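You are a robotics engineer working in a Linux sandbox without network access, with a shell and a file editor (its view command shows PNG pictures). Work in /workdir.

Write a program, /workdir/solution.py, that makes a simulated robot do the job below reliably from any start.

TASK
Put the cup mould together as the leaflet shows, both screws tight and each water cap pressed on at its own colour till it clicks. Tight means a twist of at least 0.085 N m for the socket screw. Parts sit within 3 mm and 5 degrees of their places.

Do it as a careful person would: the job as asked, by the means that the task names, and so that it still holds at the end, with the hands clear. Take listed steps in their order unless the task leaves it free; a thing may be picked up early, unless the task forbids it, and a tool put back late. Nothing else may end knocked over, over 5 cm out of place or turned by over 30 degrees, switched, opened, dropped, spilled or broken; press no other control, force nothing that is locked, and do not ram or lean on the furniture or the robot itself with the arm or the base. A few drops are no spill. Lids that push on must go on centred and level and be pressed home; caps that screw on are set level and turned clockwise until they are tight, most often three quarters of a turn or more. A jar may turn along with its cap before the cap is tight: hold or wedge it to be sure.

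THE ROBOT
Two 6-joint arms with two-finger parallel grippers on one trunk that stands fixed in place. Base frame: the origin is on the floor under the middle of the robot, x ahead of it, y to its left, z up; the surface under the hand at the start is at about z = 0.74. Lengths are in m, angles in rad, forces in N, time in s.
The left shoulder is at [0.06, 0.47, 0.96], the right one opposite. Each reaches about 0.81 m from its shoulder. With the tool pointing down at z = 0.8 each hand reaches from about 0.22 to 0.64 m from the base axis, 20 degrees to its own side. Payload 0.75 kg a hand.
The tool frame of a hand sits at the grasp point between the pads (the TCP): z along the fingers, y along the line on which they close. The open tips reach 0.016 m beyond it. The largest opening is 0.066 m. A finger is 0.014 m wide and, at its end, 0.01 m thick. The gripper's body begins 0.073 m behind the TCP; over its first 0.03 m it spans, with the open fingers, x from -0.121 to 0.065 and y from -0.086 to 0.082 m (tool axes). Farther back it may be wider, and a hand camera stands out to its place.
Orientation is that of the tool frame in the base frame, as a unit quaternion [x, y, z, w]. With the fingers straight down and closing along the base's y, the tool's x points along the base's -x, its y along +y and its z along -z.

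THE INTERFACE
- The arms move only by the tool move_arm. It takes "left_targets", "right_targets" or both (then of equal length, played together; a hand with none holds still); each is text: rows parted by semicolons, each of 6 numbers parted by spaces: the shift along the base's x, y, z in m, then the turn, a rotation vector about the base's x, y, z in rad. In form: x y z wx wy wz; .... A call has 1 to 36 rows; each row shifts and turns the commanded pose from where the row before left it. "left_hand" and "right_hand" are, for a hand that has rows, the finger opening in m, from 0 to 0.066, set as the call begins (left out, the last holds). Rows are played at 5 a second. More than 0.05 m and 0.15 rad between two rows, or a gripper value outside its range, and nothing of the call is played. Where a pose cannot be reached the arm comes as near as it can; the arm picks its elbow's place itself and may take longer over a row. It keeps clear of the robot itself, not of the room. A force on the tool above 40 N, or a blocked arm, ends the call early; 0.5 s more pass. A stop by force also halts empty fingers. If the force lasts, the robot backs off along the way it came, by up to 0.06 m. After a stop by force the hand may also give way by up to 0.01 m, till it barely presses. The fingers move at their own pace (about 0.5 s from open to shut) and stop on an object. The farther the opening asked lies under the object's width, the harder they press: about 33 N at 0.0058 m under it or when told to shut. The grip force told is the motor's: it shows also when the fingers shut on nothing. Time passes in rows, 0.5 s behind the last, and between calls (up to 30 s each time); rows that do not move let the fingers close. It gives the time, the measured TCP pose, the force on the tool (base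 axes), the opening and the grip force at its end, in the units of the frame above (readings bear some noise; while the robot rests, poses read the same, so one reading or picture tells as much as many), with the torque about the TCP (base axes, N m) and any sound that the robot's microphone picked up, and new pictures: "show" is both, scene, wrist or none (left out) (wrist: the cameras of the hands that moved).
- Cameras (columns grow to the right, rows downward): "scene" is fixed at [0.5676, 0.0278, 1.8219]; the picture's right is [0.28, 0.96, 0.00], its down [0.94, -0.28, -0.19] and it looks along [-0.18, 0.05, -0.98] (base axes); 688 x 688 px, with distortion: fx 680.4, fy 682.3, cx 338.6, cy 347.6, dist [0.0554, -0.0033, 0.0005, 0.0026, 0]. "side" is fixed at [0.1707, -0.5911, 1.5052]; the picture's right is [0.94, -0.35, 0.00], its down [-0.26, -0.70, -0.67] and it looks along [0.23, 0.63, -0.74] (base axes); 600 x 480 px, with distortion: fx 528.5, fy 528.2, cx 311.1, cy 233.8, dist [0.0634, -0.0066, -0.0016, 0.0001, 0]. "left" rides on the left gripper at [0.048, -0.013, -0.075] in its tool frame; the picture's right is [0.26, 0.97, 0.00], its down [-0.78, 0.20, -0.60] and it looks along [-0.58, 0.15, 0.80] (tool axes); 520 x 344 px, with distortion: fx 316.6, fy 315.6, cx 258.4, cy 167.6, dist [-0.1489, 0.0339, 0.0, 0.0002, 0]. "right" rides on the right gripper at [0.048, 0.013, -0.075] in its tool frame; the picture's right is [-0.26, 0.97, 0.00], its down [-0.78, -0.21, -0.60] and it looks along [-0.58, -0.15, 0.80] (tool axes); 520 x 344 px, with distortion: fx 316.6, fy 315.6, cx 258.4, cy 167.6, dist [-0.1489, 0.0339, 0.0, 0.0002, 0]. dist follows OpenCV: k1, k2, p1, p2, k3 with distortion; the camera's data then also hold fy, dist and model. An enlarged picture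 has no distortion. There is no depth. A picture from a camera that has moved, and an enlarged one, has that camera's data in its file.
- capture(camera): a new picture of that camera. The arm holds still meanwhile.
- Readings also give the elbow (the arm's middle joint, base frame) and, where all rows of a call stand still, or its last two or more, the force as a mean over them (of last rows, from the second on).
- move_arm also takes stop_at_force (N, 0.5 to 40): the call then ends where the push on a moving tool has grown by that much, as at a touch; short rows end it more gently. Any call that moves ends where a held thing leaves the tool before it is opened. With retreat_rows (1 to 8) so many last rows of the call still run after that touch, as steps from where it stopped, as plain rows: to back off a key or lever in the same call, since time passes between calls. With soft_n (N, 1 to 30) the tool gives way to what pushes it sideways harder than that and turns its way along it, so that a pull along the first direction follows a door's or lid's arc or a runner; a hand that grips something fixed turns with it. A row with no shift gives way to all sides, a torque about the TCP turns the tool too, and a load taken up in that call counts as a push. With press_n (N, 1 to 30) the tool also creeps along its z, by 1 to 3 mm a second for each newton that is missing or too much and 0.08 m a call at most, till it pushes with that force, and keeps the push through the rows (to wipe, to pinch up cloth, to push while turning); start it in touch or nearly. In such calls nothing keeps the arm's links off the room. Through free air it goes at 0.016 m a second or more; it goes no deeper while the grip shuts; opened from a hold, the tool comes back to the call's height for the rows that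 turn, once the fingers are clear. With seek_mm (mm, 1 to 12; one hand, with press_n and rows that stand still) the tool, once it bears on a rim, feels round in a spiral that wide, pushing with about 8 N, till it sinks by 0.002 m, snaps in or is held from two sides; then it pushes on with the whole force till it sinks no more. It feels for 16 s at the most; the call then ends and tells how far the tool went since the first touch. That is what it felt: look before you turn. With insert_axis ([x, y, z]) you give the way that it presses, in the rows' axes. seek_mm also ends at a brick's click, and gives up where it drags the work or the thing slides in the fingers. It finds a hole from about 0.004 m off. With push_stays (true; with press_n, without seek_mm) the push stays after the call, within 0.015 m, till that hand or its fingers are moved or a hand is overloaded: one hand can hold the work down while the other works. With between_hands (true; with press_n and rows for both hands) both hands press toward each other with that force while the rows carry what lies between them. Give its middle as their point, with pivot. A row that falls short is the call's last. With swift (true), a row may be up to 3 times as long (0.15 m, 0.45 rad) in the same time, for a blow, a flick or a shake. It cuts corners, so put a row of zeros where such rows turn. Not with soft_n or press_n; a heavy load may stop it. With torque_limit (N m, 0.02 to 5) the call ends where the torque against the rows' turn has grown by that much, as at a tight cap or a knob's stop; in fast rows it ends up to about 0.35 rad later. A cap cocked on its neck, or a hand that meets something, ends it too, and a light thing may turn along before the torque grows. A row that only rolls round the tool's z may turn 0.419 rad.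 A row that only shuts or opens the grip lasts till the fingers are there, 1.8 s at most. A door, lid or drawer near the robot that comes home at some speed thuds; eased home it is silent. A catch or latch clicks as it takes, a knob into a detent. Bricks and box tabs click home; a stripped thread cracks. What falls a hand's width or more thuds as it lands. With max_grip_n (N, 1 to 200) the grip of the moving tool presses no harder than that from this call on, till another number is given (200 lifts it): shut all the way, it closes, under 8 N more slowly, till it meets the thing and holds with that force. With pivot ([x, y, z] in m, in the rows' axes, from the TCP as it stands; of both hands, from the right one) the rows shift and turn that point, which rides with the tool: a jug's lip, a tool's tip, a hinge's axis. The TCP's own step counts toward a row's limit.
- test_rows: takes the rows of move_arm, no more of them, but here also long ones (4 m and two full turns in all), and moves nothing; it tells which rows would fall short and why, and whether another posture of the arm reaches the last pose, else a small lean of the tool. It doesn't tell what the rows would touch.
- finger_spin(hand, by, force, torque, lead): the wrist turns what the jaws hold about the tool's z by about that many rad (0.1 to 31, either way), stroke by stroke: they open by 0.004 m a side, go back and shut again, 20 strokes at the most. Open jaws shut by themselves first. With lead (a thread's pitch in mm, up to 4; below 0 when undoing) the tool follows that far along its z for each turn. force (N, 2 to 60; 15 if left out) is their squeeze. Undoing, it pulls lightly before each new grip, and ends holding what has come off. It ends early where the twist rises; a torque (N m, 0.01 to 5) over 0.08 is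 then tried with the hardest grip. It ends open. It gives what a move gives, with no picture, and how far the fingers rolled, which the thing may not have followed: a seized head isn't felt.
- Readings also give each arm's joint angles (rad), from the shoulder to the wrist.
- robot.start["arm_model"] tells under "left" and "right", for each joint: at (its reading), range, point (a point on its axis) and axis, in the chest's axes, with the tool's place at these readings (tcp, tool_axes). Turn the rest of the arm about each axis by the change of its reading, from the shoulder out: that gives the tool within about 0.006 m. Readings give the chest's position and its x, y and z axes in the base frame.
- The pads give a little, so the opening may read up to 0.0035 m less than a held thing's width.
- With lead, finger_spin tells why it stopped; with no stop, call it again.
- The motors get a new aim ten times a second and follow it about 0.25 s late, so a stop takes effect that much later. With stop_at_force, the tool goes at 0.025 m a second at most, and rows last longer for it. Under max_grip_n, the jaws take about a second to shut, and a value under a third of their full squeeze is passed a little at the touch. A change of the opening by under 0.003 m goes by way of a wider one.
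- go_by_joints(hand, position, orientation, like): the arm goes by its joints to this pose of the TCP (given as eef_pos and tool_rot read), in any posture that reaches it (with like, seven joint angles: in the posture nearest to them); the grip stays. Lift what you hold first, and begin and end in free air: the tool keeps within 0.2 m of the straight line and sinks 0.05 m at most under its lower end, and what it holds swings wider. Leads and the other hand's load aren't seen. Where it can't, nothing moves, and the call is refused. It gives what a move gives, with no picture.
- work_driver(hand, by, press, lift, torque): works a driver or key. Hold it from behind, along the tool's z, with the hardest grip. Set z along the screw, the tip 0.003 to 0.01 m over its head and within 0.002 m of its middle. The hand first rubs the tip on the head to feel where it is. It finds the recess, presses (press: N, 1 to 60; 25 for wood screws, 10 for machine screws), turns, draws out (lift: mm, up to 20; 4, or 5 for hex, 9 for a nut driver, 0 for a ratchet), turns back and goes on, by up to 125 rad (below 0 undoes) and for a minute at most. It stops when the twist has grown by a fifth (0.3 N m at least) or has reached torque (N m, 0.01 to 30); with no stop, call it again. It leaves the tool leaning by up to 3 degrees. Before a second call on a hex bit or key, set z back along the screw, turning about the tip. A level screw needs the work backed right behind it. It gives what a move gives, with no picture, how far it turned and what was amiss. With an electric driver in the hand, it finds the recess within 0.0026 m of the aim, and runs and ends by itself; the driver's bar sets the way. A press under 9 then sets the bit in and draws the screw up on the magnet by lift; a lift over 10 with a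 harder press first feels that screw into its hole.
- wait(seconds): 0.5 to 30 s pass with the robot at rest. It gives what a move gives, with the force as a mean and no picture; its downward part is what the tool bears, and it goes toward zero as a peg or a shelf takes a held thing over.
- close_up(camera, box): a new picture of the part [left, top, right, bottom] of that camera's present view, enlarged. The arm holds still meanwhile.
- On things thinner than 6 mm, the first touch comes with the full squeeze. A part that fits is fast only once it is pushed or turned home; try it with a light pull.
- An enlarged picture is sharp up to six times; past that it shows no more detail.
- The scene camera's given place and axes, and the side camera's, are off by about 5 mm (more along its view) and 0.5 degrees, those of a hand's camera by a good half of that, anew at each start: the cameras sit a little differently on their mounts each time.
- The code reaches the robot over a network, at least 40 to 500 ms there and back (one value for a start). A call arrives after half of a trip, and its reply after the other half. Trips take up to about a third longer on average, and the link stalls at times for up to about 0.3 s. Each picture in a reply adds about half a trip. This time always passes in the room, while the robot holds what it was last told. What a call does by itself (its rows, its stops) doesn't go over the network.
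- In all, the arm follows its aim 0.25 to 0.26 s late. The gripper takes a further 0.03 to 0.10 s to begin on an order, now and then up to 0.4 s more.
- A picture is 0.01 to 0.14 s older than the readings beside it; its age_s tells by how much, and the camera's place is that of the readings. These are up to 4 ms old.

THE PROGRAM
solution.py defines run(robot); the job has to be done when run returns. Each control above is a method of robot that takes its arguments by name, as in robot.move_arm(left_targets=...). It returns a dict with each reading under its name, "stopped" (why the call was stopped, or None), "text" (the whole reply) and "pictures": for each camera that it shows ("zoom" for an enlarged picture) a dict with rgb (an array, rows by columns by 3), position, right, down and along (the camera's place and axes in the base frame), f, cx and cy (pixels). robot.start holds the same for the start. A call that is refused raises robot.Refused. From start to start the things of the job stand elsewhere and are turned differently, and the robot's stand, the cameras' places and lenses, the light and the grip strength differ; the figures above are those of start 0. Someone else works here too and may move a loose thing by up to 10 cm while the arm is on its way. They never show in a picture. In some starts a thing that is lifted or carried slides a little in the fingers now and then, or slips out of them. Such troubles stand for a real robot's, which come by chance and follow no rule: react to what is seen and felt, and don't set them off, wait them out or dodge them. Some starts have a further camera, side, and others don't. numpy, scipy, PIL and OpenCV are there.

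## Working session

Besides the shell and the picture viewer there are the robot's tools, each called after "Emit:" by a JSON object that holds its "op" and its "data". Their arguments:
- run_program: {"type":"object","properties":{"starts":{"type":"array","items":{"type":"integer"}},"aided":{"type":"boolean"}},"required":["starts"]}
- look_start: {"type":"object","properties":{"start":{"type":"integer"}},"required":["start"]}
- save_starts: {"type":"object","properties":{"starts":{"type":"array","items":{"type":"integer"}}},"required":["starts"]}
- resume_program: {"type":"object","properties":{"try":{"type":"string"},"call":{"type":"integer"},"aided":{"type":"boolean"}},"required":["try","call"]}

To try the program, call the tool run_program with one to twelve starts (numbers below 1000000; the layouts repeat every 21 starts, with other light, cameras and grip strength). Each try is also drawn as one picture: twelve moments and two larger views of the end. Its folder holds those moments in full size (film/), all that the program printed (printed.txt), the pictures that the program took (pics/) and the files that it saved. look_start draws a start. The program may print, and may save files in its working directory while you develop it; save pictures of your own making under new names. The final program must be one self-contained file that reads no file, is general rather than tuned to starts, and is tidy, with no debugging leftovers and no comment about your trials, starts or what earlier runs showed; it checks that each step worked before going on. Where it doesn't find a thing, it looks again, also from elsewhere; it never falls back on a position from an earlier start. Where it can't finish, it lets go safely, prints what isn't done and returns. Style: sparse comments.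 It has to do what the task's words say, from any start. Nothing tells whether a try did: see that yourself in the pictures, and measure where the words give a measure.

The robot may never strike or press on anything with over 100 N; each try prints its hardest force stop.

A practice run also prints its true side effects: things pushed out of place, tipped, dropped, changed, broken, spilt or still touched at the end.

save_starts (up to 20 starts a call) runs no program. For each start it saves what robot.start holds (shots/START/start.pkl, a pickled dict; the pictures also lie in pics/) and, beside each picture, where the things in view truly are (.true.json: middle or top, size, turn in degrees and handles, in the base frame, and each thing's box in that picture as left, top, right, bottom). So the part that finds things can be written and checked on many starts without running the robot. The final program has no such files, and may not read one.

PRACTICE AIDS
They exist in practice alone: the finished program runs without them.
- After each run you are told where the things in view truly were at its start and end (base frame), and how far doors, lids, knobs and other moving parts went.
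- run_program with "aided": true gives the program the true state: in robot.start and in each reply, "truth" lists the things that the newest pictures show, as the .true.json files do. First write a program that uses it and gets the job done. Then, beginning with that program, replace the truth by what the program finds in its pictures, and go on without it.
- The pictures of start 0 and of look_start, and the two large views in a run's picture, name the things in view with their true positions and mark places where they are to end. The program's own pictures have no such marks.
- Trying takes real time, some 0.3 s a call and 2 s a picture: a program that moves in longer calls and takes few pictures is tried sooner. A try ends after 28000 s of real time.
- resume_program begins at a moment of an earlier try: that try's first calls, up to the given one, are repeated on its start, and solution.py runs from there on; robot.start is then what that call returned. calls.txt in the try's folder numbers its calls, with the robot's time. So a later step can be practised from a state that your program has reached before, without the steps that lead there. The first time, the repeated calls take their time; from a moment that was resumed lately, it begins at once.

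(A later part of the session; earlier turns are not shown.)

```bash
cd /workdir && ls && wc -l src/*.py dev/*.py && cat p9.py
```

```text
dev
my
pics
runs
shots
solution.py
src
src_ctx10
src_ctx11a
src_ctx4
src_ctx5
src_ctx6
src_ctx7
src_ctx8
src_ctx9
start0
   378 src/arm.py
    31 src/exp_common.py
    33 src/exp_common2.py
   213 src/find.py
   245 src/fitter.py
   256 src/job.py
    98 src/kin.py
   219 src/order.py
    52 src/parts.py
   292 src/plan.py
   241 src/scout.py
   177 src/shapes.py
   200 src/vision.py
   367 src/world.py
    10 dev/a1.py
    16 dev/a2.py
    20 dev/a3.py
    14 dev/a4.py
    15 dev/a5.py
    13 dev/a6.py
    13 dev/b1.py
    13 dev/b2.py
    16 dev/b3.py
    13 dev/b4.py
     5 dev/build.py
    12 dev/dl.py
    44 dev/e1.py
     4 dev/ed.py
    11 dev/f1.py
    11 dev/g1.py
    35 dev/g2.py
    34 dev/g3.py
    15 dev/g4.py
    25 dev/g5.py
    28 dev/g6.py
    13 dev/g7.py
    95 dev/geo.py
     7 dev/h1.py
    31 dev/h10.py
    22 dev/h11.py
     7 dev/h2.py
    28 dev/h3.py
    14 dev/h4.py
     7 dev/h5.py
    15 dev/h6.py
     9 dev/h7.py
    23 dev/h8.py
    21 dev/h9.py
    12 dev/head.py
    22 dev/k1.py
    30 dev/k2.py
    30 dev/k3.py
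    11 dev/k4.py
    10 dev/k5.py
     7 dev/k6.py
    13 dev/k7.py
    23 dev/k8.py
    16 dev/kin0.py
     6 dev/l1.py
    11 dev/l2.py
    24 dev/l3.py
    30 dev/l4.py
    50 dev/log.py
    10 dev/m1.py
    72 dev/m2.py
     9 dev/m3.py
    27 dev/m4.py
     9 dev/m5.py
     9 dev/m6.py
    17 dev/m7.py
    16 dev/main.py
    30 dev/meas.py
    72 dev/mock.py
    81 dev/mock2.py
    25 dev/p1.py
     9 dev/p2.py
    14 dev/p3.py
     7 dev/p4.py
     9 dev/p5.py
    15 dev/p6.py
    12 dev/p7.py
     7 dev/p8.py
    20 dev/p9.py
    11 dev/plot.py
    14 dev/s1.py
     7 dev/s10.py
    15 dev/s11.py
    18 dev/s12.py
    14 dev/s13.py
     6 dev/s2.py
    35 dev/s3.py
    14 dev/s4.py
     9 dev/s5.py
     9 dev/s6.py
    26 dev/s7.py
     8 dev/s8.py
    13 dev/s9.py
    12 dev/sheet.py
    22 dev/sn.py
    21 dev/top.py
     5 dev/v20.py
    11 dev/x1.py
    15 dev/x2.py
    19 dev/x3.py
    15 dev/x4.py
    32 dev/x_body.py
    88 dev/x_drop.py
    30 dev/x_full.py
    74 dev/x_key1.py
    77 dev/x_nip.py
   104 dev/x_slip.py
    73 dev/x_tight.py
  5023 totalcat: p9.py: No such file or directory
```

```bash
cd /workdir && cat dev/build.py dev/head.py dev/main.py dev/log.py && cat src/job.py
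```

```text
import sys
main=sys.argv[1] if len(sys.argv)>1 else 'dev/main.py'
files=['dev/head.py']+[f'src/{n}.py' for n in('kin','shapes','parts','vision','find','world')]+['dev/log.py']+[f'src/{n}.py' for n in('arm','plan','order','scout','fitter','job')]+[main]
s=''.join(open(f).read() for f in files)
open('solution.py','w').write(s); compile(s,'solution.py','exec')
import re
from collections import Counter, namedtuple
from functools import lru_cache, partial
from itertools import combinations, product

import cv2
import numpy as np
from scipy.linalg import null_space
from scipy.ndimage import map_coordinates
from scipy.optimize import linprog
from scipy.spatial import ConvexHull, cKDTree
from scipy.spatial.transform import Rotation


def run(robot):
    LOGFILE.append(open("log.txt", "w"))
    robot = Counted(robot)
    try:
        job = Job(robot)
        WORLD.append(job.world)
        job.work()
    except Exception:
        traceback.print_exc(file=LOGFILE[0])
        NOTES.append(traceback.format_exc()[-300:])
    log("NOTE end")
    dump()
    LOGFILE[0].close()
    print("\n".join(NOTES[-14:]))


import pickle, time, traceback
np.set_printoptions(precision=4, suppress=True, linewidth=200)
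LOG, SNAPS, NOTES, WORLD, DATA = [], [], [], [], []
def dump():
    pickle.dump((LOG, SNAPS), open('log.pkl', 'wb'))
    pickle.dump(DATA, open('data.pkl', 'wb'))
def keep(*d):
    if len(DATA) < 170:
        DATA.append([dict(jpg=cv2.imencode('.jpg', x.rgb, [cv2.IMWRITE_JPEG_QUALITY, 93])[1], T=x.T, f=x.f, c=x.c, dist=x.dist) if isinstance(x, View) else x for x in d])
CALLS = [0, 0.0, time.time(), 0]
LOGFILE = []
def log(*a):
    head = f"[{CALLS[0]} p{CALLS[3]} {CALLS[1]:.0f}s {time.time() - CALLS[2]:.0f}r {time.process_time():.0f}c]"
    print(head, *a, flush=True, file=LOGFILE[0] if LOGFILE else None)
    if str(a[0]).startswith(("TROUBLE", "NOTE")):
        NOTES.append(head + " " + " ".join(map(str, a))[:110])
def snapshot(arm):
    w = WORLD[0]
    SNAPS.append(dict(p=CALLS[3], side=arm.side, q=arm.q, errors=arm.errors.copy(), cov=arm.cov.copy(), mount=arm.mount, width=arm.width,
                      load=w.things.index(arm.load) if arm.load in w.things else None, grip=arm.grip, tool=arm.tool(),
                      things=[(t.kind, t.T.copy(), t.placed) for t in w.things], corrections=dict(w.corrections)))
TRUTH = {}
def tell_truth(kind):
    for x in TRUTH.get("last", []):
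        if {"collar": "locating", "ring": "stripper ring", "red cap": "red water", "blue cap": "blue water"}.get(kind, kind) in x["name"]:
            log("      TRUE", {k: v for k, v in x.items() if k not in ("box", "handles")})
class Late(Exception): pass
class Counted:
    def __init__(s, robot):
        s.robot, s.start, s.Refused = robot, robot.start, robot.Refused
        s.seen = {}
    def __getattr__(s, name):
        def f(**k):
            CALLS[0] += 1
            if time.time() - CALLS[2] > 5400: raise Late()
            r = getattr(s.robot, name)(**k)
            if r.get("truth"): TRUTH["last"] = r["truth"]
            CALLS[1] = r.get("t", CALLS[1])
            CALLS[3] += bool(r.get("pictures"))
            if name not in ("capture", "close_up"):
                odd = [l for l in r["text"].split("\n") if not l.startswith(("t:", "left_", "right_", "chest", "stops so far")) and "joints allow" not in l]
                if odd: log("      TEXT", " | ".join(odd)[:300])
            for x in r.get("truth") or []:
                if "screw" in x["name"] and x["foot_top_z"][0] > 0.8:
                    key = tuple(np.round(x["centre"][:2], 2)); val = (x["foot_top_z"], x.get("yaw"))
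                    if s.seen.get(key) != val and x["foot_top_z"][0] < 0.815: s.seen[key] = val; log("      TRUTH", x["centre"], x["foot_top_z"], x.get("yaw"))
            return r
        return f


THREAD_TURNS, PITCH = 4, 0.001
# The twist is reckoned from the motors, so it must read well over the 0.085 N m that are asked for.
TIGHT, AMPLE = 0.2, 0.27
SIXTH, PLAY = np.radians([60, 8])


class Job(Fitter):
    """Builds the mould in the leaflet's order."""

    def __init__(self, robot):
        super().__init__(robot)
        self.planner = self.key_plan = self.worker = self.key_yaw = self.was = self.unread = None
        self.seated, self.places, self.strokes = [], [], 0

    def run_in(self, screw):
        """Turns the screw down by strokes of the whole hand about its axis, till the fingers slide on it."""
        arm, hold, yaws = self.planner.strokes(screw)
        log("run in", arm.side, np.degrees(hold.lean), np.degrees(yaws[[0, -1]]), hold.tool[:3, 3])  #D
        plate, opening = self.world.top(), hold.openings[0]
        place, screw.heading, firm = (inv(plate.T) @ screw.T)[:, 3], None, False

        def at(yaw, height=0.0):
            screw.T[:2, 3] = (plate.T @ place)[:2]
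            return upright(yaw, [*screw.T[:2, 3], TABLE + SCREW_HOME + height]) @ hold.tool

        self.travel(arm, arm.way_up(at(yaws[0], 0.012)), opening)
        arm.opening, arm.retreat = opening, (0.02, 0)
        for _ in range(50):
            left = 2 * np.pi * THREAD_TURNS - screw.turned
            screw.T[2, 3] = TABLE + SCREW_HOME + PITCH * max(left / 2 / np.pi, 0)
            view, head = self.sight(arm, screw), apply(screw.T, 0.021 * UP)
            if left < 0:
                near, before = arm.enlarge(view, head, 0.03), screw.heading
                keep("socket", CALLS[3], screw.T.copy(), near)  #D
                screw.heading, clear = socket_heading(near, screw.T, [arm.own_fingers()])
                log("   heading", np.degrees(screw.heading).round(1), round(clear, 2))  #D
                if firm and before is not None and abs(wrap(6 * (screw.heading - before))) < 1:
                    self.seated.append(screw)
                    log("NOTE seated", np.degrees(screw.turned).round())  #D
                    return self.withdraw(arm)
            height = max(screw.T[2, 3] - TABLE - SCREW_HOME - 0.001, 0.0007)
            arm.line(at(yaws[0], height + 0.001), 0.004)
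            arm.settle(at(yaws[0], height), head, SNUG * (1, 1, 0.8, 1, 1, 1), 4 if left > 0 else 7)
            arm.relax(0)
            log("   shut", arm.width, (small_motion(arm.tool() @ inv(at(yaws[0])), head) * 1e3).round(1))  #D
            yaw, bite = yaws[0], 0.0065 < arm.width < 0.0108
            firm = bite and (arm.tool() - at(yaw, height))[2, 3] < 0.0016
            if bite:
                span = left + 0.6 if left >= 0 else SIXTH / 2 + 0.01
                arm.go([at(y, height) for y in yaws[1:] if yaws[0] - y < span], free=False)
                yaw -= wrap(yaws[0] - yaw_of(arm.tool() @ inv(hold.tool)) - 2) + 2
                screw.turned += yaws[0] - yaw
            log("   turned", np.degrees(screw.turned).round(), arm.width, arm.read("contact_force"), arm.read("wrist_torque"), (small_motion(arm.tool() @ inv(at(yaw)), head) * 1e3).round(1))  #D
            arm.relax(opening)
            arm.go([at(yaw, 0.006), *(at(y, 0.012) for y in np.linspace(yaw, yaws[0], 2 + int((yaws[0] - yaw) / 0.14)))])
        raise Trouble("the screw does not run down")

    def hand_over(self, giver, hold):
        taker = self.other(giver)
        self.travel(giver, [self.planner.meeting(giver, taker, hold) @ inv(giver.grip)])
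        giver.check_grip(giver.view())
        stance = Stance(0, HALF_TURN, hold.openings[0], LOOK_BACK, (0, 0))
        self.take(giver.load, Plan(0, taker, hold, stance, stance))

    def fetch_key(self):
        """Gives the arm that holds the key ready for work."""
        key = self.world.one("key")
        if not any(arm.load for arm in self.arms):
            self.key_plan, self.worker = self.planner.key_plans(self.seated)
            log("key", self.key_plan.arm.side, np.degrees(self.key_plan.hold.lean), self.key_plan.take, self.worker and np.degrees(self.worker[1].lean))  #D
            self.wanted, self.key_yaw = key, yaw_of(key.T @ self.key_plan.take.turn)
            self.take(key, self.key_plan)
        if self.worker and self.key_plan.arm.load:
            self.hand_over(self.key_plan.arm, self.worker[1])
        return next(arm for arm in self.arms if arm.load)

    def tighten(self, screw):
        """Turns the seated screw on with the key, a little at a time, till the twist has risen or the stroke ends."""
        def twist():
            shaft = (arm.held() - arm.tool())[:3, 3] * (1, 1, 0)
            return (arm.read("wrist_torque") - np.cross(shaft, arm.read("contact_force")))[2]

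        arm = self.fetch_key()
        yaws = self.planner.key_stroke(arm, arm.hold, screw)[1]
        self.strokes += 1
        if yaws is None or self.strokes > 24:
            raise Trouble("the key does not get the screw tight")
        start = yaws[0] - (yaws[0] - screw.heading) % SIXTH
        heads = [upright(yaw, apply(screw.T, SCREW * UP)) for yaw in np.arange(start, yaws[-1] - 0.01, -PLAY / 2)]
        log("stroke", np.degrees([yaws[0], start, yaws[-1]]).round())  #D
        self.travel(arm, arm.way_up(raised(heads[0], 0.025) @ inv(arm.grip)))
        arm.go([raised(heads[0], 0.025) @ pose(rz(turn)) @ inv(arm.grip) for turn in (PLAY / 2, PLAY, PLAY, PLAY / 2, 0)])
        idle = twist()
        log("   idle", round(idle, 3), arm.read("wrist_torque"))  #D
        self.sight(arm)
        arm.retreat = (0.02, 0)
        self.peck(arm, screw, heads[0], heads[::5] + heads[-1:])
        depth, self.unread = (arm.held() - heads[0])[2, 3], screw
        for head in heads[2:]:
            arm.go([raised(head, depth) @ inv(arm.grip)], free=False, push=4.0)
            screw.twist = twist() - idle
            log("   turned", round(screw.twist, 3), self.off(arm, head), arm.read("contact_force"), arm.read("wrist_torque"), arm.width)  #D
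            if screw.twist > AMPLE or wrap(yaw_of(arm.held()) - yaw_of(head)) > 0.045:
                break
        log("NOTE twist", round(screw.twist, 2), np.degrees(start - yaw_of(head)).round())  #D
        self.ease_out(arm)
        self.withdraw(arm)

    def ease_out(self, arm):
        """Takes the twist off the key and wiggles it out of the socket."""
        arm.relax()
        start = arm.held()
        turns = np.r_[0.6 * PLAY, [1.2 * PLAY] * 2, 1.2 * PLAY + 0.05 * np.sin(np.arange(17) * np.pi / 2)]
        heights = np.r_[0, 0, 0, np.linspace(0, 0.01, 17)]
        poses = [raised(start, height) @ pose(rz(turn)) @ inv(arm.grip) for turn, height in zip(turns, heights)]
        arm.go(poses[:3], free=False)
        log("   turned back", self.off(arm, start), arm.read("contact_force"), arm.read("wrist_torque"), arm.width)  #D
        arm.go(poses[3:], free=False)
        log("   eased out", self.off(arm, start), arm.read("contact_force"), arm.read("wrist_torque"), arm.width)  #D

    def read_socket(self, screw):
        """Reads the heading of the screw's socket, for the next stroke of the key."""
        arm, head = min(self.arms, key=lambda a: a.load is not None), apply(screw.T, SCREW * UP)
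        self.park(self.other(arm))
        vantages = list(self.vantages(arm, head, [self.other(arm).tool()]))
        if not vantages:
            raise Trouble("no way to see the screw")
        self.travel(arm, [min(vantages, key=lambda v: v[1][2] / (v[1] @ v[1]))[0]], OPEN)
        near = arm.enlarge(self.sight(arm, screw), head, 0.03)
        keep("socket", CALLS[3], screw.T.copy(), near)  #D
        screw.heading, self.unread = socket_heading(near, screw.T, [])[0], None
        log("NOTE heading", np.degrees(screw.heading).round(1))  #D

    def return_key(self):
        arm, stance, holder = self.key_plan.arm, self.key_plan.take, self.world.one("holder")
        if not arm.load:
            self.hand_over(self.other(arm), self.key_plan.hold)
        key, home = arm.load, upright(self.key_yaw, apply(holder.T, IN_HOLDER[:3, 3]))
        mouth = raised(home, (HOLDER - KEY_FOOT) * MM)
        self.travel(arm, arm.way_up(raised(mouth, 0.02) @ inv(arm.grip)))
        self.sight(arm)
        arm.retreat = stance.way
        self.peck(arm, holder, mouth, [home])
        self.lower(arm, home)
        self.park(self.other(arm))
        self.let_go(arm, stance, home)
        self.look_at(arm, key)
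        self.wanted = None
        self.withdraw(arm)

    def carry_out(self, move):
        arm, thing = move.plan.arm, move.thing
        log(thing.kind, arm.side, np.degrees(move.plan.hold.lean).round(), [(round(s.cost, 1), round(yaw_of(s.turn), 2), *np.round([s.opening, s.back, *s.way], 3).tolist()) for s in move.plan[3:]], thing.T[:3, 3], move.goal[:3, 3], move.final)  #D
        self.wanted, self.was = thing, Thing(thing.kind, thing.T)
        arm.mishaps[thing.kind, move.plan.hold.lean] += 1
        self.take(thing, move.plan)
        (self.fit if move.final else self.stand)(arm, move.plan.put, move.goal)
        arm.mishaps[thing.kind, move.plan.hold.lean] -= 1
        self.wanted = None

    def free_hands(self):
        """Takes the hands away from the work, and sets down the part that they still hold."""
        for arm in self.out[:]:
            if arm.load and arm.lost_load():
                arm.load.T, arm.load = arm.held(), None
            if not arm.load:
                arm.relax(max(arm.opening, arm.width))
            self.withdraw(arm)
        for arm in self.arms:
            if arm.load and arm.load.loose:
                self.stand(arm, *self.planner.refuge(arm))
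                self.wanted = None

    def recover(self):
        """Clears the hands and finds again the thing that they were at."""
        self.free_hands()
        world, thing = self.world, self.wanted
        if thing and not any(arm.load for arm in self.arms):
            if thing.kind == "key":
                self.clear_view()
                whole = world.picture("scene")
                world.find_key(whole, world.tiles("scene", whole))
            elif thing in world.things and not thing.placed:
                world.things.remove(thing)
                world.lost = [self.was, thing]
                world.on_mould = gap(np.r_[thing.middle[:2], TABLE][None], [world.one("base").body])[0] < 0.02
                self.places = [t.middle for t in world.lost][:1 + (np.linalg.norm(thing.middle - self.was.middle) > 0.08)]
            self.wanted = None
        if world.missing() and not any(arm.load for arm in self.arms):
            world.upset.update(world.missing())
            self.search(self.places)
            world.on_mould = True

    def next_move(self, stage):
        """Where there seems to be no way to a part, its place is doubted."""
        try:
            return self.planner.next_move(stage)
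        except Trouble:
            for thing in self.planner.waiting(STEPS[stage].kind)[-1:]:
                self.wanted = self.was = thing
                self.world.not_there.append(thing)
            raise

    def advance(self, stage):
        """Takes the next action of this step of the leaflet; False when none is left."""
        screws = [t for t in self.world.things if t.kind == "screw" and t.placed]
        loose, slack = [t for t in screws if t not in self.seated], [t for t in screws if t.twist < TIGHT]
        if self.planner.goals(STEPS[stage].kind):
            self.carry_out(self.next_move(stage))
        elif loose:
            self.run_in(loose[0])
        elif self.unread in slack:
            self.read_socket(self.unread)
        elif slack:
            self.tighten(slack[0])
        elif any(arm.load for arm in self.arms):
            self.return_key()
        else:
            return False
        return True

    def assemble(self):
        for stage in range(len(STEPS)):
            troubles, troubled, busy = 0, False, True
            while busy:
                try:
                    if troubled:
                        self.recover()
                    troubled = False
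                    busy = self.advance(stage)
                except Trouble as trouble:
                    log("TROUBLE", trouble)  #D
                    troubles, troubled = troubles + 1, True
                    if troubles > 9:
                        raise

    def prepare(self):
        self.clear_view()
        self.world.find_parts(*self.world.find_fixtures("scene"))
        log("missing", self.world.missing())  #D
        for arm in self.arms:
            self.calibrate(arm)
        self.search()
        self.planner = Planner(self.world, self.arms)

    def work(self):
        try:
            self.prepare()
            self.assemble()
        except Trouble as trouble:
            log("NOTE gave up:", trouble)
            self.free_hands()
        for arm in self.out[:]:
            self.park(arm)
```

```bash
cd /workdir && cat dev/p9.py && cat dev/mock.py && cat dev/mock2.py && cat dev/x_drop.py && nproc && free -g
```

```text
exec(open('dev/sn.py').read()); exec(open('dev/p1.py').read().split("if __name__")[0].split('\n',1)[1])
def log(*a): pass
cases=[('022_start0',28,'screw'),('022_start0',71,'insert'),('022_start0',81,'bush'),('022_start0',116,'screw'),('022_start14',30,'bush'),('022_start14',77,'insert'),('022_start14',106,'pillar'),('022_start3',103,'bush'),('022_start10',83,'bush'),('022_start3',55,'wedge'),('022_start11',100,'plate')]
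for run,p,kind in cases:
    S=snaps(run); w=snapworld(S[min(q for q in S if q>p)]); w.red_side=1; arms=mkarms(int(run.split('start')[1])); t0=time.time()
    if kind=='wedge':
        w.things=[t for t in w.things if not(t.kind=='pillar' and t.fallen)]; T=pose(rz(1.75)@ry(0.42)); T[:3,3]=np.array([0.5985,0.0869,0.7913])-0.035*T[:3,2]; t=Thing('pillar',T); w.things.append(t); kind='pillar'
    elif kind=='plate':
        t=Thing('stripper',bedded(SHAPES['stripper'][0],upright(0.1,(0.48,0.357,0.74)),w.bodies())); w.things.append(t); kind='stripper'
    else: t=[t for t in w.things if t.kind==kind and t.fallen][-1]
    P=Planner(w,arms); out=[]
    for u in w.things:
        if u is not t and u.kind==kind: u.loose=False
    for u in w.things: P.times[u]=99
    for n in range(4):
        try: m=P.next_move(STAGE[kind])
        except Trouble as e: out.append(str(e)); break
        pl=m.plan; out.append(f'{pl.arm.side[0]} lean {np.degrees(pl.hold.lean):.0f} w {pl.hold.width*1e3:.0f} {pl.take.cost:.0f}/{pl.put.cost:.0f} -> {m.goal[:2,3].round(2)} up {m.goal[2,2]:.1f}'); t.T=m.goal
        if m.final: break
    print(run,p,kind,out,round(time.time()-t0),flush=True)
# dry run of the job's logic: ideal arms, no real vision
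import sys
exec(open('dev/p1.py').read().split("if __name__")[0]); exec(''.join(open(f'src/{n}.py').read() for n in('scout','fitter','job')))
GIVE=GIVE*0; BAND=BAND*1e-3
def align(view,bodies,fixed,pivot,spread,*a,**k): return np.eye(4),0.9,np.eye(6)*1e-8
def match(*a): return 0.8,1.0,(0,0)
def pinpoint(view,bodies,others,pivot,doubt): return np.eye(4),0.9,doubt
HEAD=[0.3]
def socket_heading(*a):
    if 'read_socket' in [f.name for f in traceback.extract_stack()]: HEAD[0]-=0.3
    return HEAD[0]%(np.pi/3),0.5
def slide(view,solids,T,*a): return T
def track(looks,solids,T): return T,0.6
def table_colour(*a): return np.ones(3)
World.best_posture=lambda s,t,looks:(0.6,t.T)
World.picture=lambda *a,**k:None
World.tiles=lambda *a:None
World.find_key=lambda *a:None
World.look_again=lambda s,*a:s.find_parts() or []
World.look_with_hand=lambda s,*a:s.missing() and s.find_parts()
Arm.locate=lambda *a,**k:0.9
Arm.calibrate_mount=lambda *a:None
Arm.learn_friction=lambda *a:None
orub=Arm.rub
def rub(s,point,push,radius,shift=np.zeros(3)):
    orub(s,point,push,radius,shift)
    if s.load and radius>=0.001 and push<9: s.line(raised(s.tool(),-0.006))
Arm.rub=rub
otake=Job.take
def take(s,thing,plan): s.robot.robot.w=plan.hold.width; otake(s,thing,plan)
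Job.take=take
class Ears(Arm):
    pass
orub2=Arm.rub
def rub2(s,point,push,*a):
    orub2(s,point,push,*a); s.clicks+=push==10
Arm.rub=rub2
def dump(): pass
class Mock:
    Refused=RuntimeError
    def __init__(s,i,fails=()):
        s.start=pickle.load(open(f'shots/{i}/start.pkl','rb')); s.r=dict(s.start); s.r['text']=''; s.n=0; s.fails=fails; s.w=0.01
        s.aim={a:fk(a,np.delete(s.r[a+'_joint angles'],2)*JOINT_SIGN[a]) for a in('left','right')}
    def move_arm(s,**k):
        s.r=dict(s.r); s.n+=1; s.r['stopped']=None; s.r['pictures']={}
        for a in s.aim:
            if a+'_targets' in k:
                rows=k[a+'_targets'].split(';'); assert len(rows)<=36
                for row in rows:
                    x=np.array(row.split(),float); assert np.linalg.norm(x[:3])<=.05 and np.linalg.norm(x[3:])<=.15
                    s.aim[a]=motion(x,s.aim[a][:3,3])@s.aim[a]
                s.r['t']+=len(rows)*.2+.5
                s.r[a+'_joint angles']=np.insert(ik(a,s.aim[a])*JOINT_SIGN[a],2,0)
                if a+'_hand' in k:
                    o=k[a+'_hand']; s.r[a+'_gripper_width']=o if o else (0.009 if 'run_in' in [f.name for f in traceback.extract_stack()] else s.w-.001)
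                st=[f.name for f in traceback.extract_stack()]; s.tq=getattr(s,'tq',0)+0.03 if 'tighten' in st and not {'peck','travel','take'}&set(st) else 0; s.r[a+'_wrist_torque']=[0,0,s.tq]
                if s.n in s.fails: s.r['stopped']='mock'; s.r[a+'_gripper_width']=0 if s.n%2 else s.r[a+'_gripper_width']
        return s.r
    def capture(s,camera): return {'pictures':{camera:s.start['pictures'][camera]}}
    def close_up(s,camera,box): return {'pictures':{'zoom':s.start['pictures'][camera]}}
i=int(sys.argv[1]); LOGFILE.append(open('my/mock.txt','w'))
robot=Counted(Mock(i,[int(a) for a in sys.argv[2:]])); job=Job(robot); WORLD.append(job.world); W0=mkworld(i)
def ff(s,camera): s.things=[Thing(t.kind,t.T) for t in W0.things]; s.red_side=1; return None,None
World.find_fixtures=ff
count=[0]
def fp(s,*a,**k):
    count[0]+=1
    if count[0]%6==0:
        for kind in s.missing():
            s.things.append(Thing(kind,next(t.T for t in W0.things if t.kind==kind and all(np.abs(u.T-t.T).max()>1e-3 for u in s.things if u.kind==kind))))
World.find_parts=fp
job.work(); print('\n'.join(NOTES)); print(CALLS)
# dry run of the job's logic: ideal arms, no real vision
import sys
exec(open('dev/p1.py').read().split("if __name__")[0]); exec(''.join(open(f'src/{n}.py').read() for n in('scout','fitter','job')))
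GIVE=GIVE*0; BAND=BAND*1e-3
def align(view,bodies,fixed,pivot,spread,*a,**k): return np.eye(4),0.9,np.eye(6)*1e-8
def match(*a): return 0.8,1.0,(0,0)
def pinpoint(view,bodies,others,pivot,doubt): return np.eye(4),0.9,doubt
HEAD=[0.3]
def socket_heading(*a):
    if 'read_socket' in [f.name for f in traceback.extract_stack()]: HEAD[0]-=0.3
    return HEAD[0]%(np.pi/3),0.5
def slide(view,solids,T,*a): return T
def track(looks,solids,T): return T,0.6
def table_colour(*a): return np.ones(3)
World.best_posture=lambda s,t,looks:(0.6,t.T)
World.picture=lambda *a,**k:None
World.tiles=lambda *a:None
World.find_key=lambda *a:None
World.look_again=lambda s,*a:s.find_parts()
World.look_with_hand=lambda s,*a:s.missing() and s.find_parts()
Arm.locate=lambda *a,**k:0.9
Arm.calibrate_mount=lambda *a:None
Arm.learn_friction=lambda *a:None
orub=Arm.rub
def rub(s,point,push,radius,shift=np.zeros(3)):
    orub(s,point,push,radius,shift)
    if s.load and radius>=0.001 and push<9: s.line(raised(s.tool(),-0.006))
Arm.rub=rub
otake=Job.take
def take(s,thing,plan): s.robot.robot.w=plan.hold.width; otake(s,thing,plan)
Job.take=take
class Ears(Arm):
    pass
orub2=Arm.rub
def rub2(s,point,push,*a):
    orub2(s,point,push,*a); s.clicks+=push==10
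Arm.rub=rub2
def dump(): pass
class Mock:
    Refused=RuntimeError
    def __init__(s,i,fails=()):
        s.start=pickle.load(open(f'shots/{i}/start.pkl','rb')); s.r=dict(s.start); s.r['text']=''; s.n=0; s.fails=fails; s.w=0.01
        s.aim={a:fk(a,np.delete(s.r[a+'_joint angles'],2)*JOINT_SIGN[a]) for a in('left','right')}
    def move_arm(s,**k):
        s.r=dict(s.r); s.n+=1; s.r['stopped']=None; s.r['pictures']={}
        for a in s.aim:
            if a+'_targets' in k:
                rows=k[a+'_targets'].split(';'); assert len(rows)<=36
                for row in rows:
                    x=np.array(row.split(),float); assert np.linalg.norm(x[:3])<=.05 and np.linalg.norm(x[3:])<=.15
                    s.aim[a]=motion(x,s.aim[a][:3,3])@s.aim[a]
                s.r['t']+=len(rows)*.2+.5
                s.r[a+'_joint angles']=np.insert(ik(a,s.aim[a])*JOINT_SIGN[a],2,0)
                if a+'_hand' in k:
                    o=k[a+'_hand']; s.r[a+'_gripper_width']=o if o else (0.009 if 'run_in' in [f.name for f in traceback.extract_stack()] else s.w-.001)
                if k.get('torque_limit',9)<.12: s.r['stopped']='torque'
                if s.n in s.fails: s.r['stopped']='mock'; s.r[a+'_gripper_width']=0 if s.n%2 else s.r[a+'_gripper_width']
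        return s.r
    def capture(s,camera): return {'pictures':{camera:s.start['pictures'][camera]}}
    def close_up(s,camera,box): return {'pictures':{'zoom':s.start['pictures'][camera]}}
i=int(sys.argv[1]); LOGFILE.append(open('my/mock.txt','w'))
robot=Counted(Mock(i,[int(a) for a in sys.argv[2:]])); job=Job(robot); WORLD.append(job.world); W0=mkworld(i)
def ff(s,camera): s.things=[Thing(t.kind,t.T) for t in W0.things]; s.red_side=1; return None,None
World.find_fixtures=ff
count=[0]
def fp(s,*a,**k):
    count[0]+=1
    if count[0]%6==0:
        for kind in s.missing():
            s.things.append(Thing(kind,next(t.T for t in W0.things if t.kind==kind and all(np.abs(u.T-t.T).max()>1e-3 for u in s.things if u.kind==kind))))
World.find_parts=fp
exec(open('dev/x_drop.py').read())
RNG=np.random.default_rng(i)
def bp(s,t,looks):
    P=[T for T in s.postures(t.kind) if abs(T[2,2])<.9]
    return 0.6,pose(p=[*t.middle[:2],TABLE])@P[RNG.integers(len(P))]
World.best_posture=bp
job.prepare()
for kind in EXPERIMENTS[i]:
    drop(job,kind); stand_up(job,kind)
print('\n'.join(NOTES)); print(CALLS)


IDS = {0: [np.float64(0.5676), np.float64(0.0278), np.float64(1.8219)], 1: [np.float64(0.5506), np.float64(0.1097), np.float64(1.7809)], 2: [np.float64(0.0373), np.float64(-0.1479), np.float64(1.7948)], 3: [np.float64(0.7737), np.float64(-0.4568), np.float64(1.6075)], 4: [np.float64(0.0651), np.float64(-0.0329), np.float64(2.1362)], 5: [np.float64(0.0011), np.float64(0.0978), np.float64(2.1664)], 6: [np.float64(0.7487), np.float64(-0.0826), np.float64(1.7522)], 7: [np.float64(-0.205), np.float64(0.1316), np.float64(2.1255)], 8: [np.float64(0.3426), np.float64(0.0292), np.float64(1.791)], 9: [np.float64(0.7017), np.float64(0.0123), np.float64(2.1526)], 10: [np.float64(0.2757), np.float64(0.124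), np.float64(1.7927)], 11: [np.float64(0.4645), np.float64(0.2686), np.float64(1.8202)], 12: [np.float64(0.0921), np.float64(-0.7109), np.float64(1.4083)], 13: [np.float64(0.3222), np.float64(0.2844), np.float64(1.8522)], 14: [np.float64(0.0939), np.float64(0.0793), np.float64(1.7722)], 15: [np.float64(0.0293), np.float64(0.0844), np.float64(1.7797)], 16: [np.float64(0.1698), np.float64(0.1697), np.float64(1.8335)], 17: [np.float64(0.0727), np.float64(-0.0189), np.float64(1.7979)], 18: [np.float64(0.3312), np.float64(-0.1533), np.float64(1.7292)], 19: [np.float64(0.6035), np.float64(-0.1176), np.float64(1.8496)]}
EXPERIMENTS = {0: ["screw", "core", "insert", "bush", "pillar", "blue cap", "screw"], 2: ["insert", "screw", "pillar", "blue cap", "core", "bush"],
               3: ["core", "pillar", "bush", "screw", "insert", "red cap"], 10: ["pillar", "bush", "screw", "core", "red cap", "insert"],
               14: ["bush", "blue cap", "insert", "screw", "pillar", "core"]}


def drop(job, kind):
    planner, world = job.planner, job.world
    thing = min((t for t in planner.waiting(kind) if not t.fallen), key=lambda t: planner.take_cost(t, world.bodies(t)))
    plan = planner.direct(thing, planner.goals(kind)[0], world.bodies(thing))[0]
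    if plan.cost > 40:
        plan = planner.aside(thing).plan
    arm, was = plan.arm, Thing(kind, thing.T)
    job.wanted, job.was = thing, was
    job.take(thing, plan)
    tool = raised(was.T, 0.045 if kind == "pillar" else 0.035) @ inv(arm.grip)
    sign = 1 if np.random.default_rng(CALLS[0]).random() < 0.5 else -1
    tilted = [motion(np.r_[0, 0, 0, s * 0.4 * tool[:3, 0]], apply(tool, PINCH)) @ tool for s in (sign, -sign)]
    tool = next((T for T in tilted if arm.reaches(T) and job.clearance(arm, [T]) > 0.004), tool)
    arm.line(tool, 0.015)
    thing.T, arm.load = arm.held(), None
    arm.set_fingers(0.066)
    arm.retreat = (0.02, 0)
    log("NOTE dropped", kind, was.T[:3, 3])


def stand_up(job, kind):
    planner, world = job.planner, job.world
    for attempt in range(4):
        try:
            job.recover()
            if kind in world.missing():
                raise Trouble("not found")
            while fallen := [t for t in planner.waiting(kind) if t.fallen]:
                thing, goal = fallen[0], planner.goals(kind)[0]
                plan, cost = planner.direct(thing, goal, world.bodies(thing))
                log("direct", round(plan.cost, 1), round(cost, 1))
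                move = None
                if cost > 2 * DETOUR and thing not in planner.laid:
                    planner.laid.append(thing)
                    move = planner.lay_anew(thing)
                    log("turn round", move and round(move.plan.cost, 1))
                move = move or planner.detour(thing, goal)
                if not move:
                    log("NOTE no way", kind)
                    return
                job.carry_out(move)
                tell_truth(kind)
            log("NOTE stands", kind, attempt)
            return
        except Trouble as trouble:
            log("TROUBLE", trouble)
            tell_truth(kind)
            if str(trouble) == "not found":
                break
    job.free_hands()
    job.wanted = None
    COUNT[kind] = sum(t.kind == kind for t in world.things)


def run(robot):
    LOGFILE.append(open("log.txt", "w"))
    robot = Counted(robot)
    start = min(IDS, key=lambda i: np.linalg.norm(np.subtract(IDS[i], robot.start["pictures"]["scene"]["position"])))
    try:
        job = Job(robot)
        WORLD.append(job.world)
        if start in EXPERIMENTS:
            job.prepare()
            for kind in EXPERIMENTS[start]:
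                if time.time() - CALLS[2] < 3300:
                    try:
                        drop(job, kind)
                    except (Trouble, ValueError, AttributeError) as trouble:
                        log("TROUBLE", trouble)
                    stand_up(job, kind)
                    dump()
        else:
            job.work()
    except Exception:
        traceback.print_exc(file=LOGFILE[0])
        NOTES.append(traceback.format_exc()[-300:])
    import resource; log("NOTE end", resource.getrusage(resource.RUSAGE_SELF).ru_maxrss // 1024)
    dump()
    LOGFILE[0].close()
    print("\n".join(NOTES[-10:]))
2
               total        used        free      shared  buff/cache   available
Mem:               3           0           3           0           0           3
Swap:              0           0           0
```

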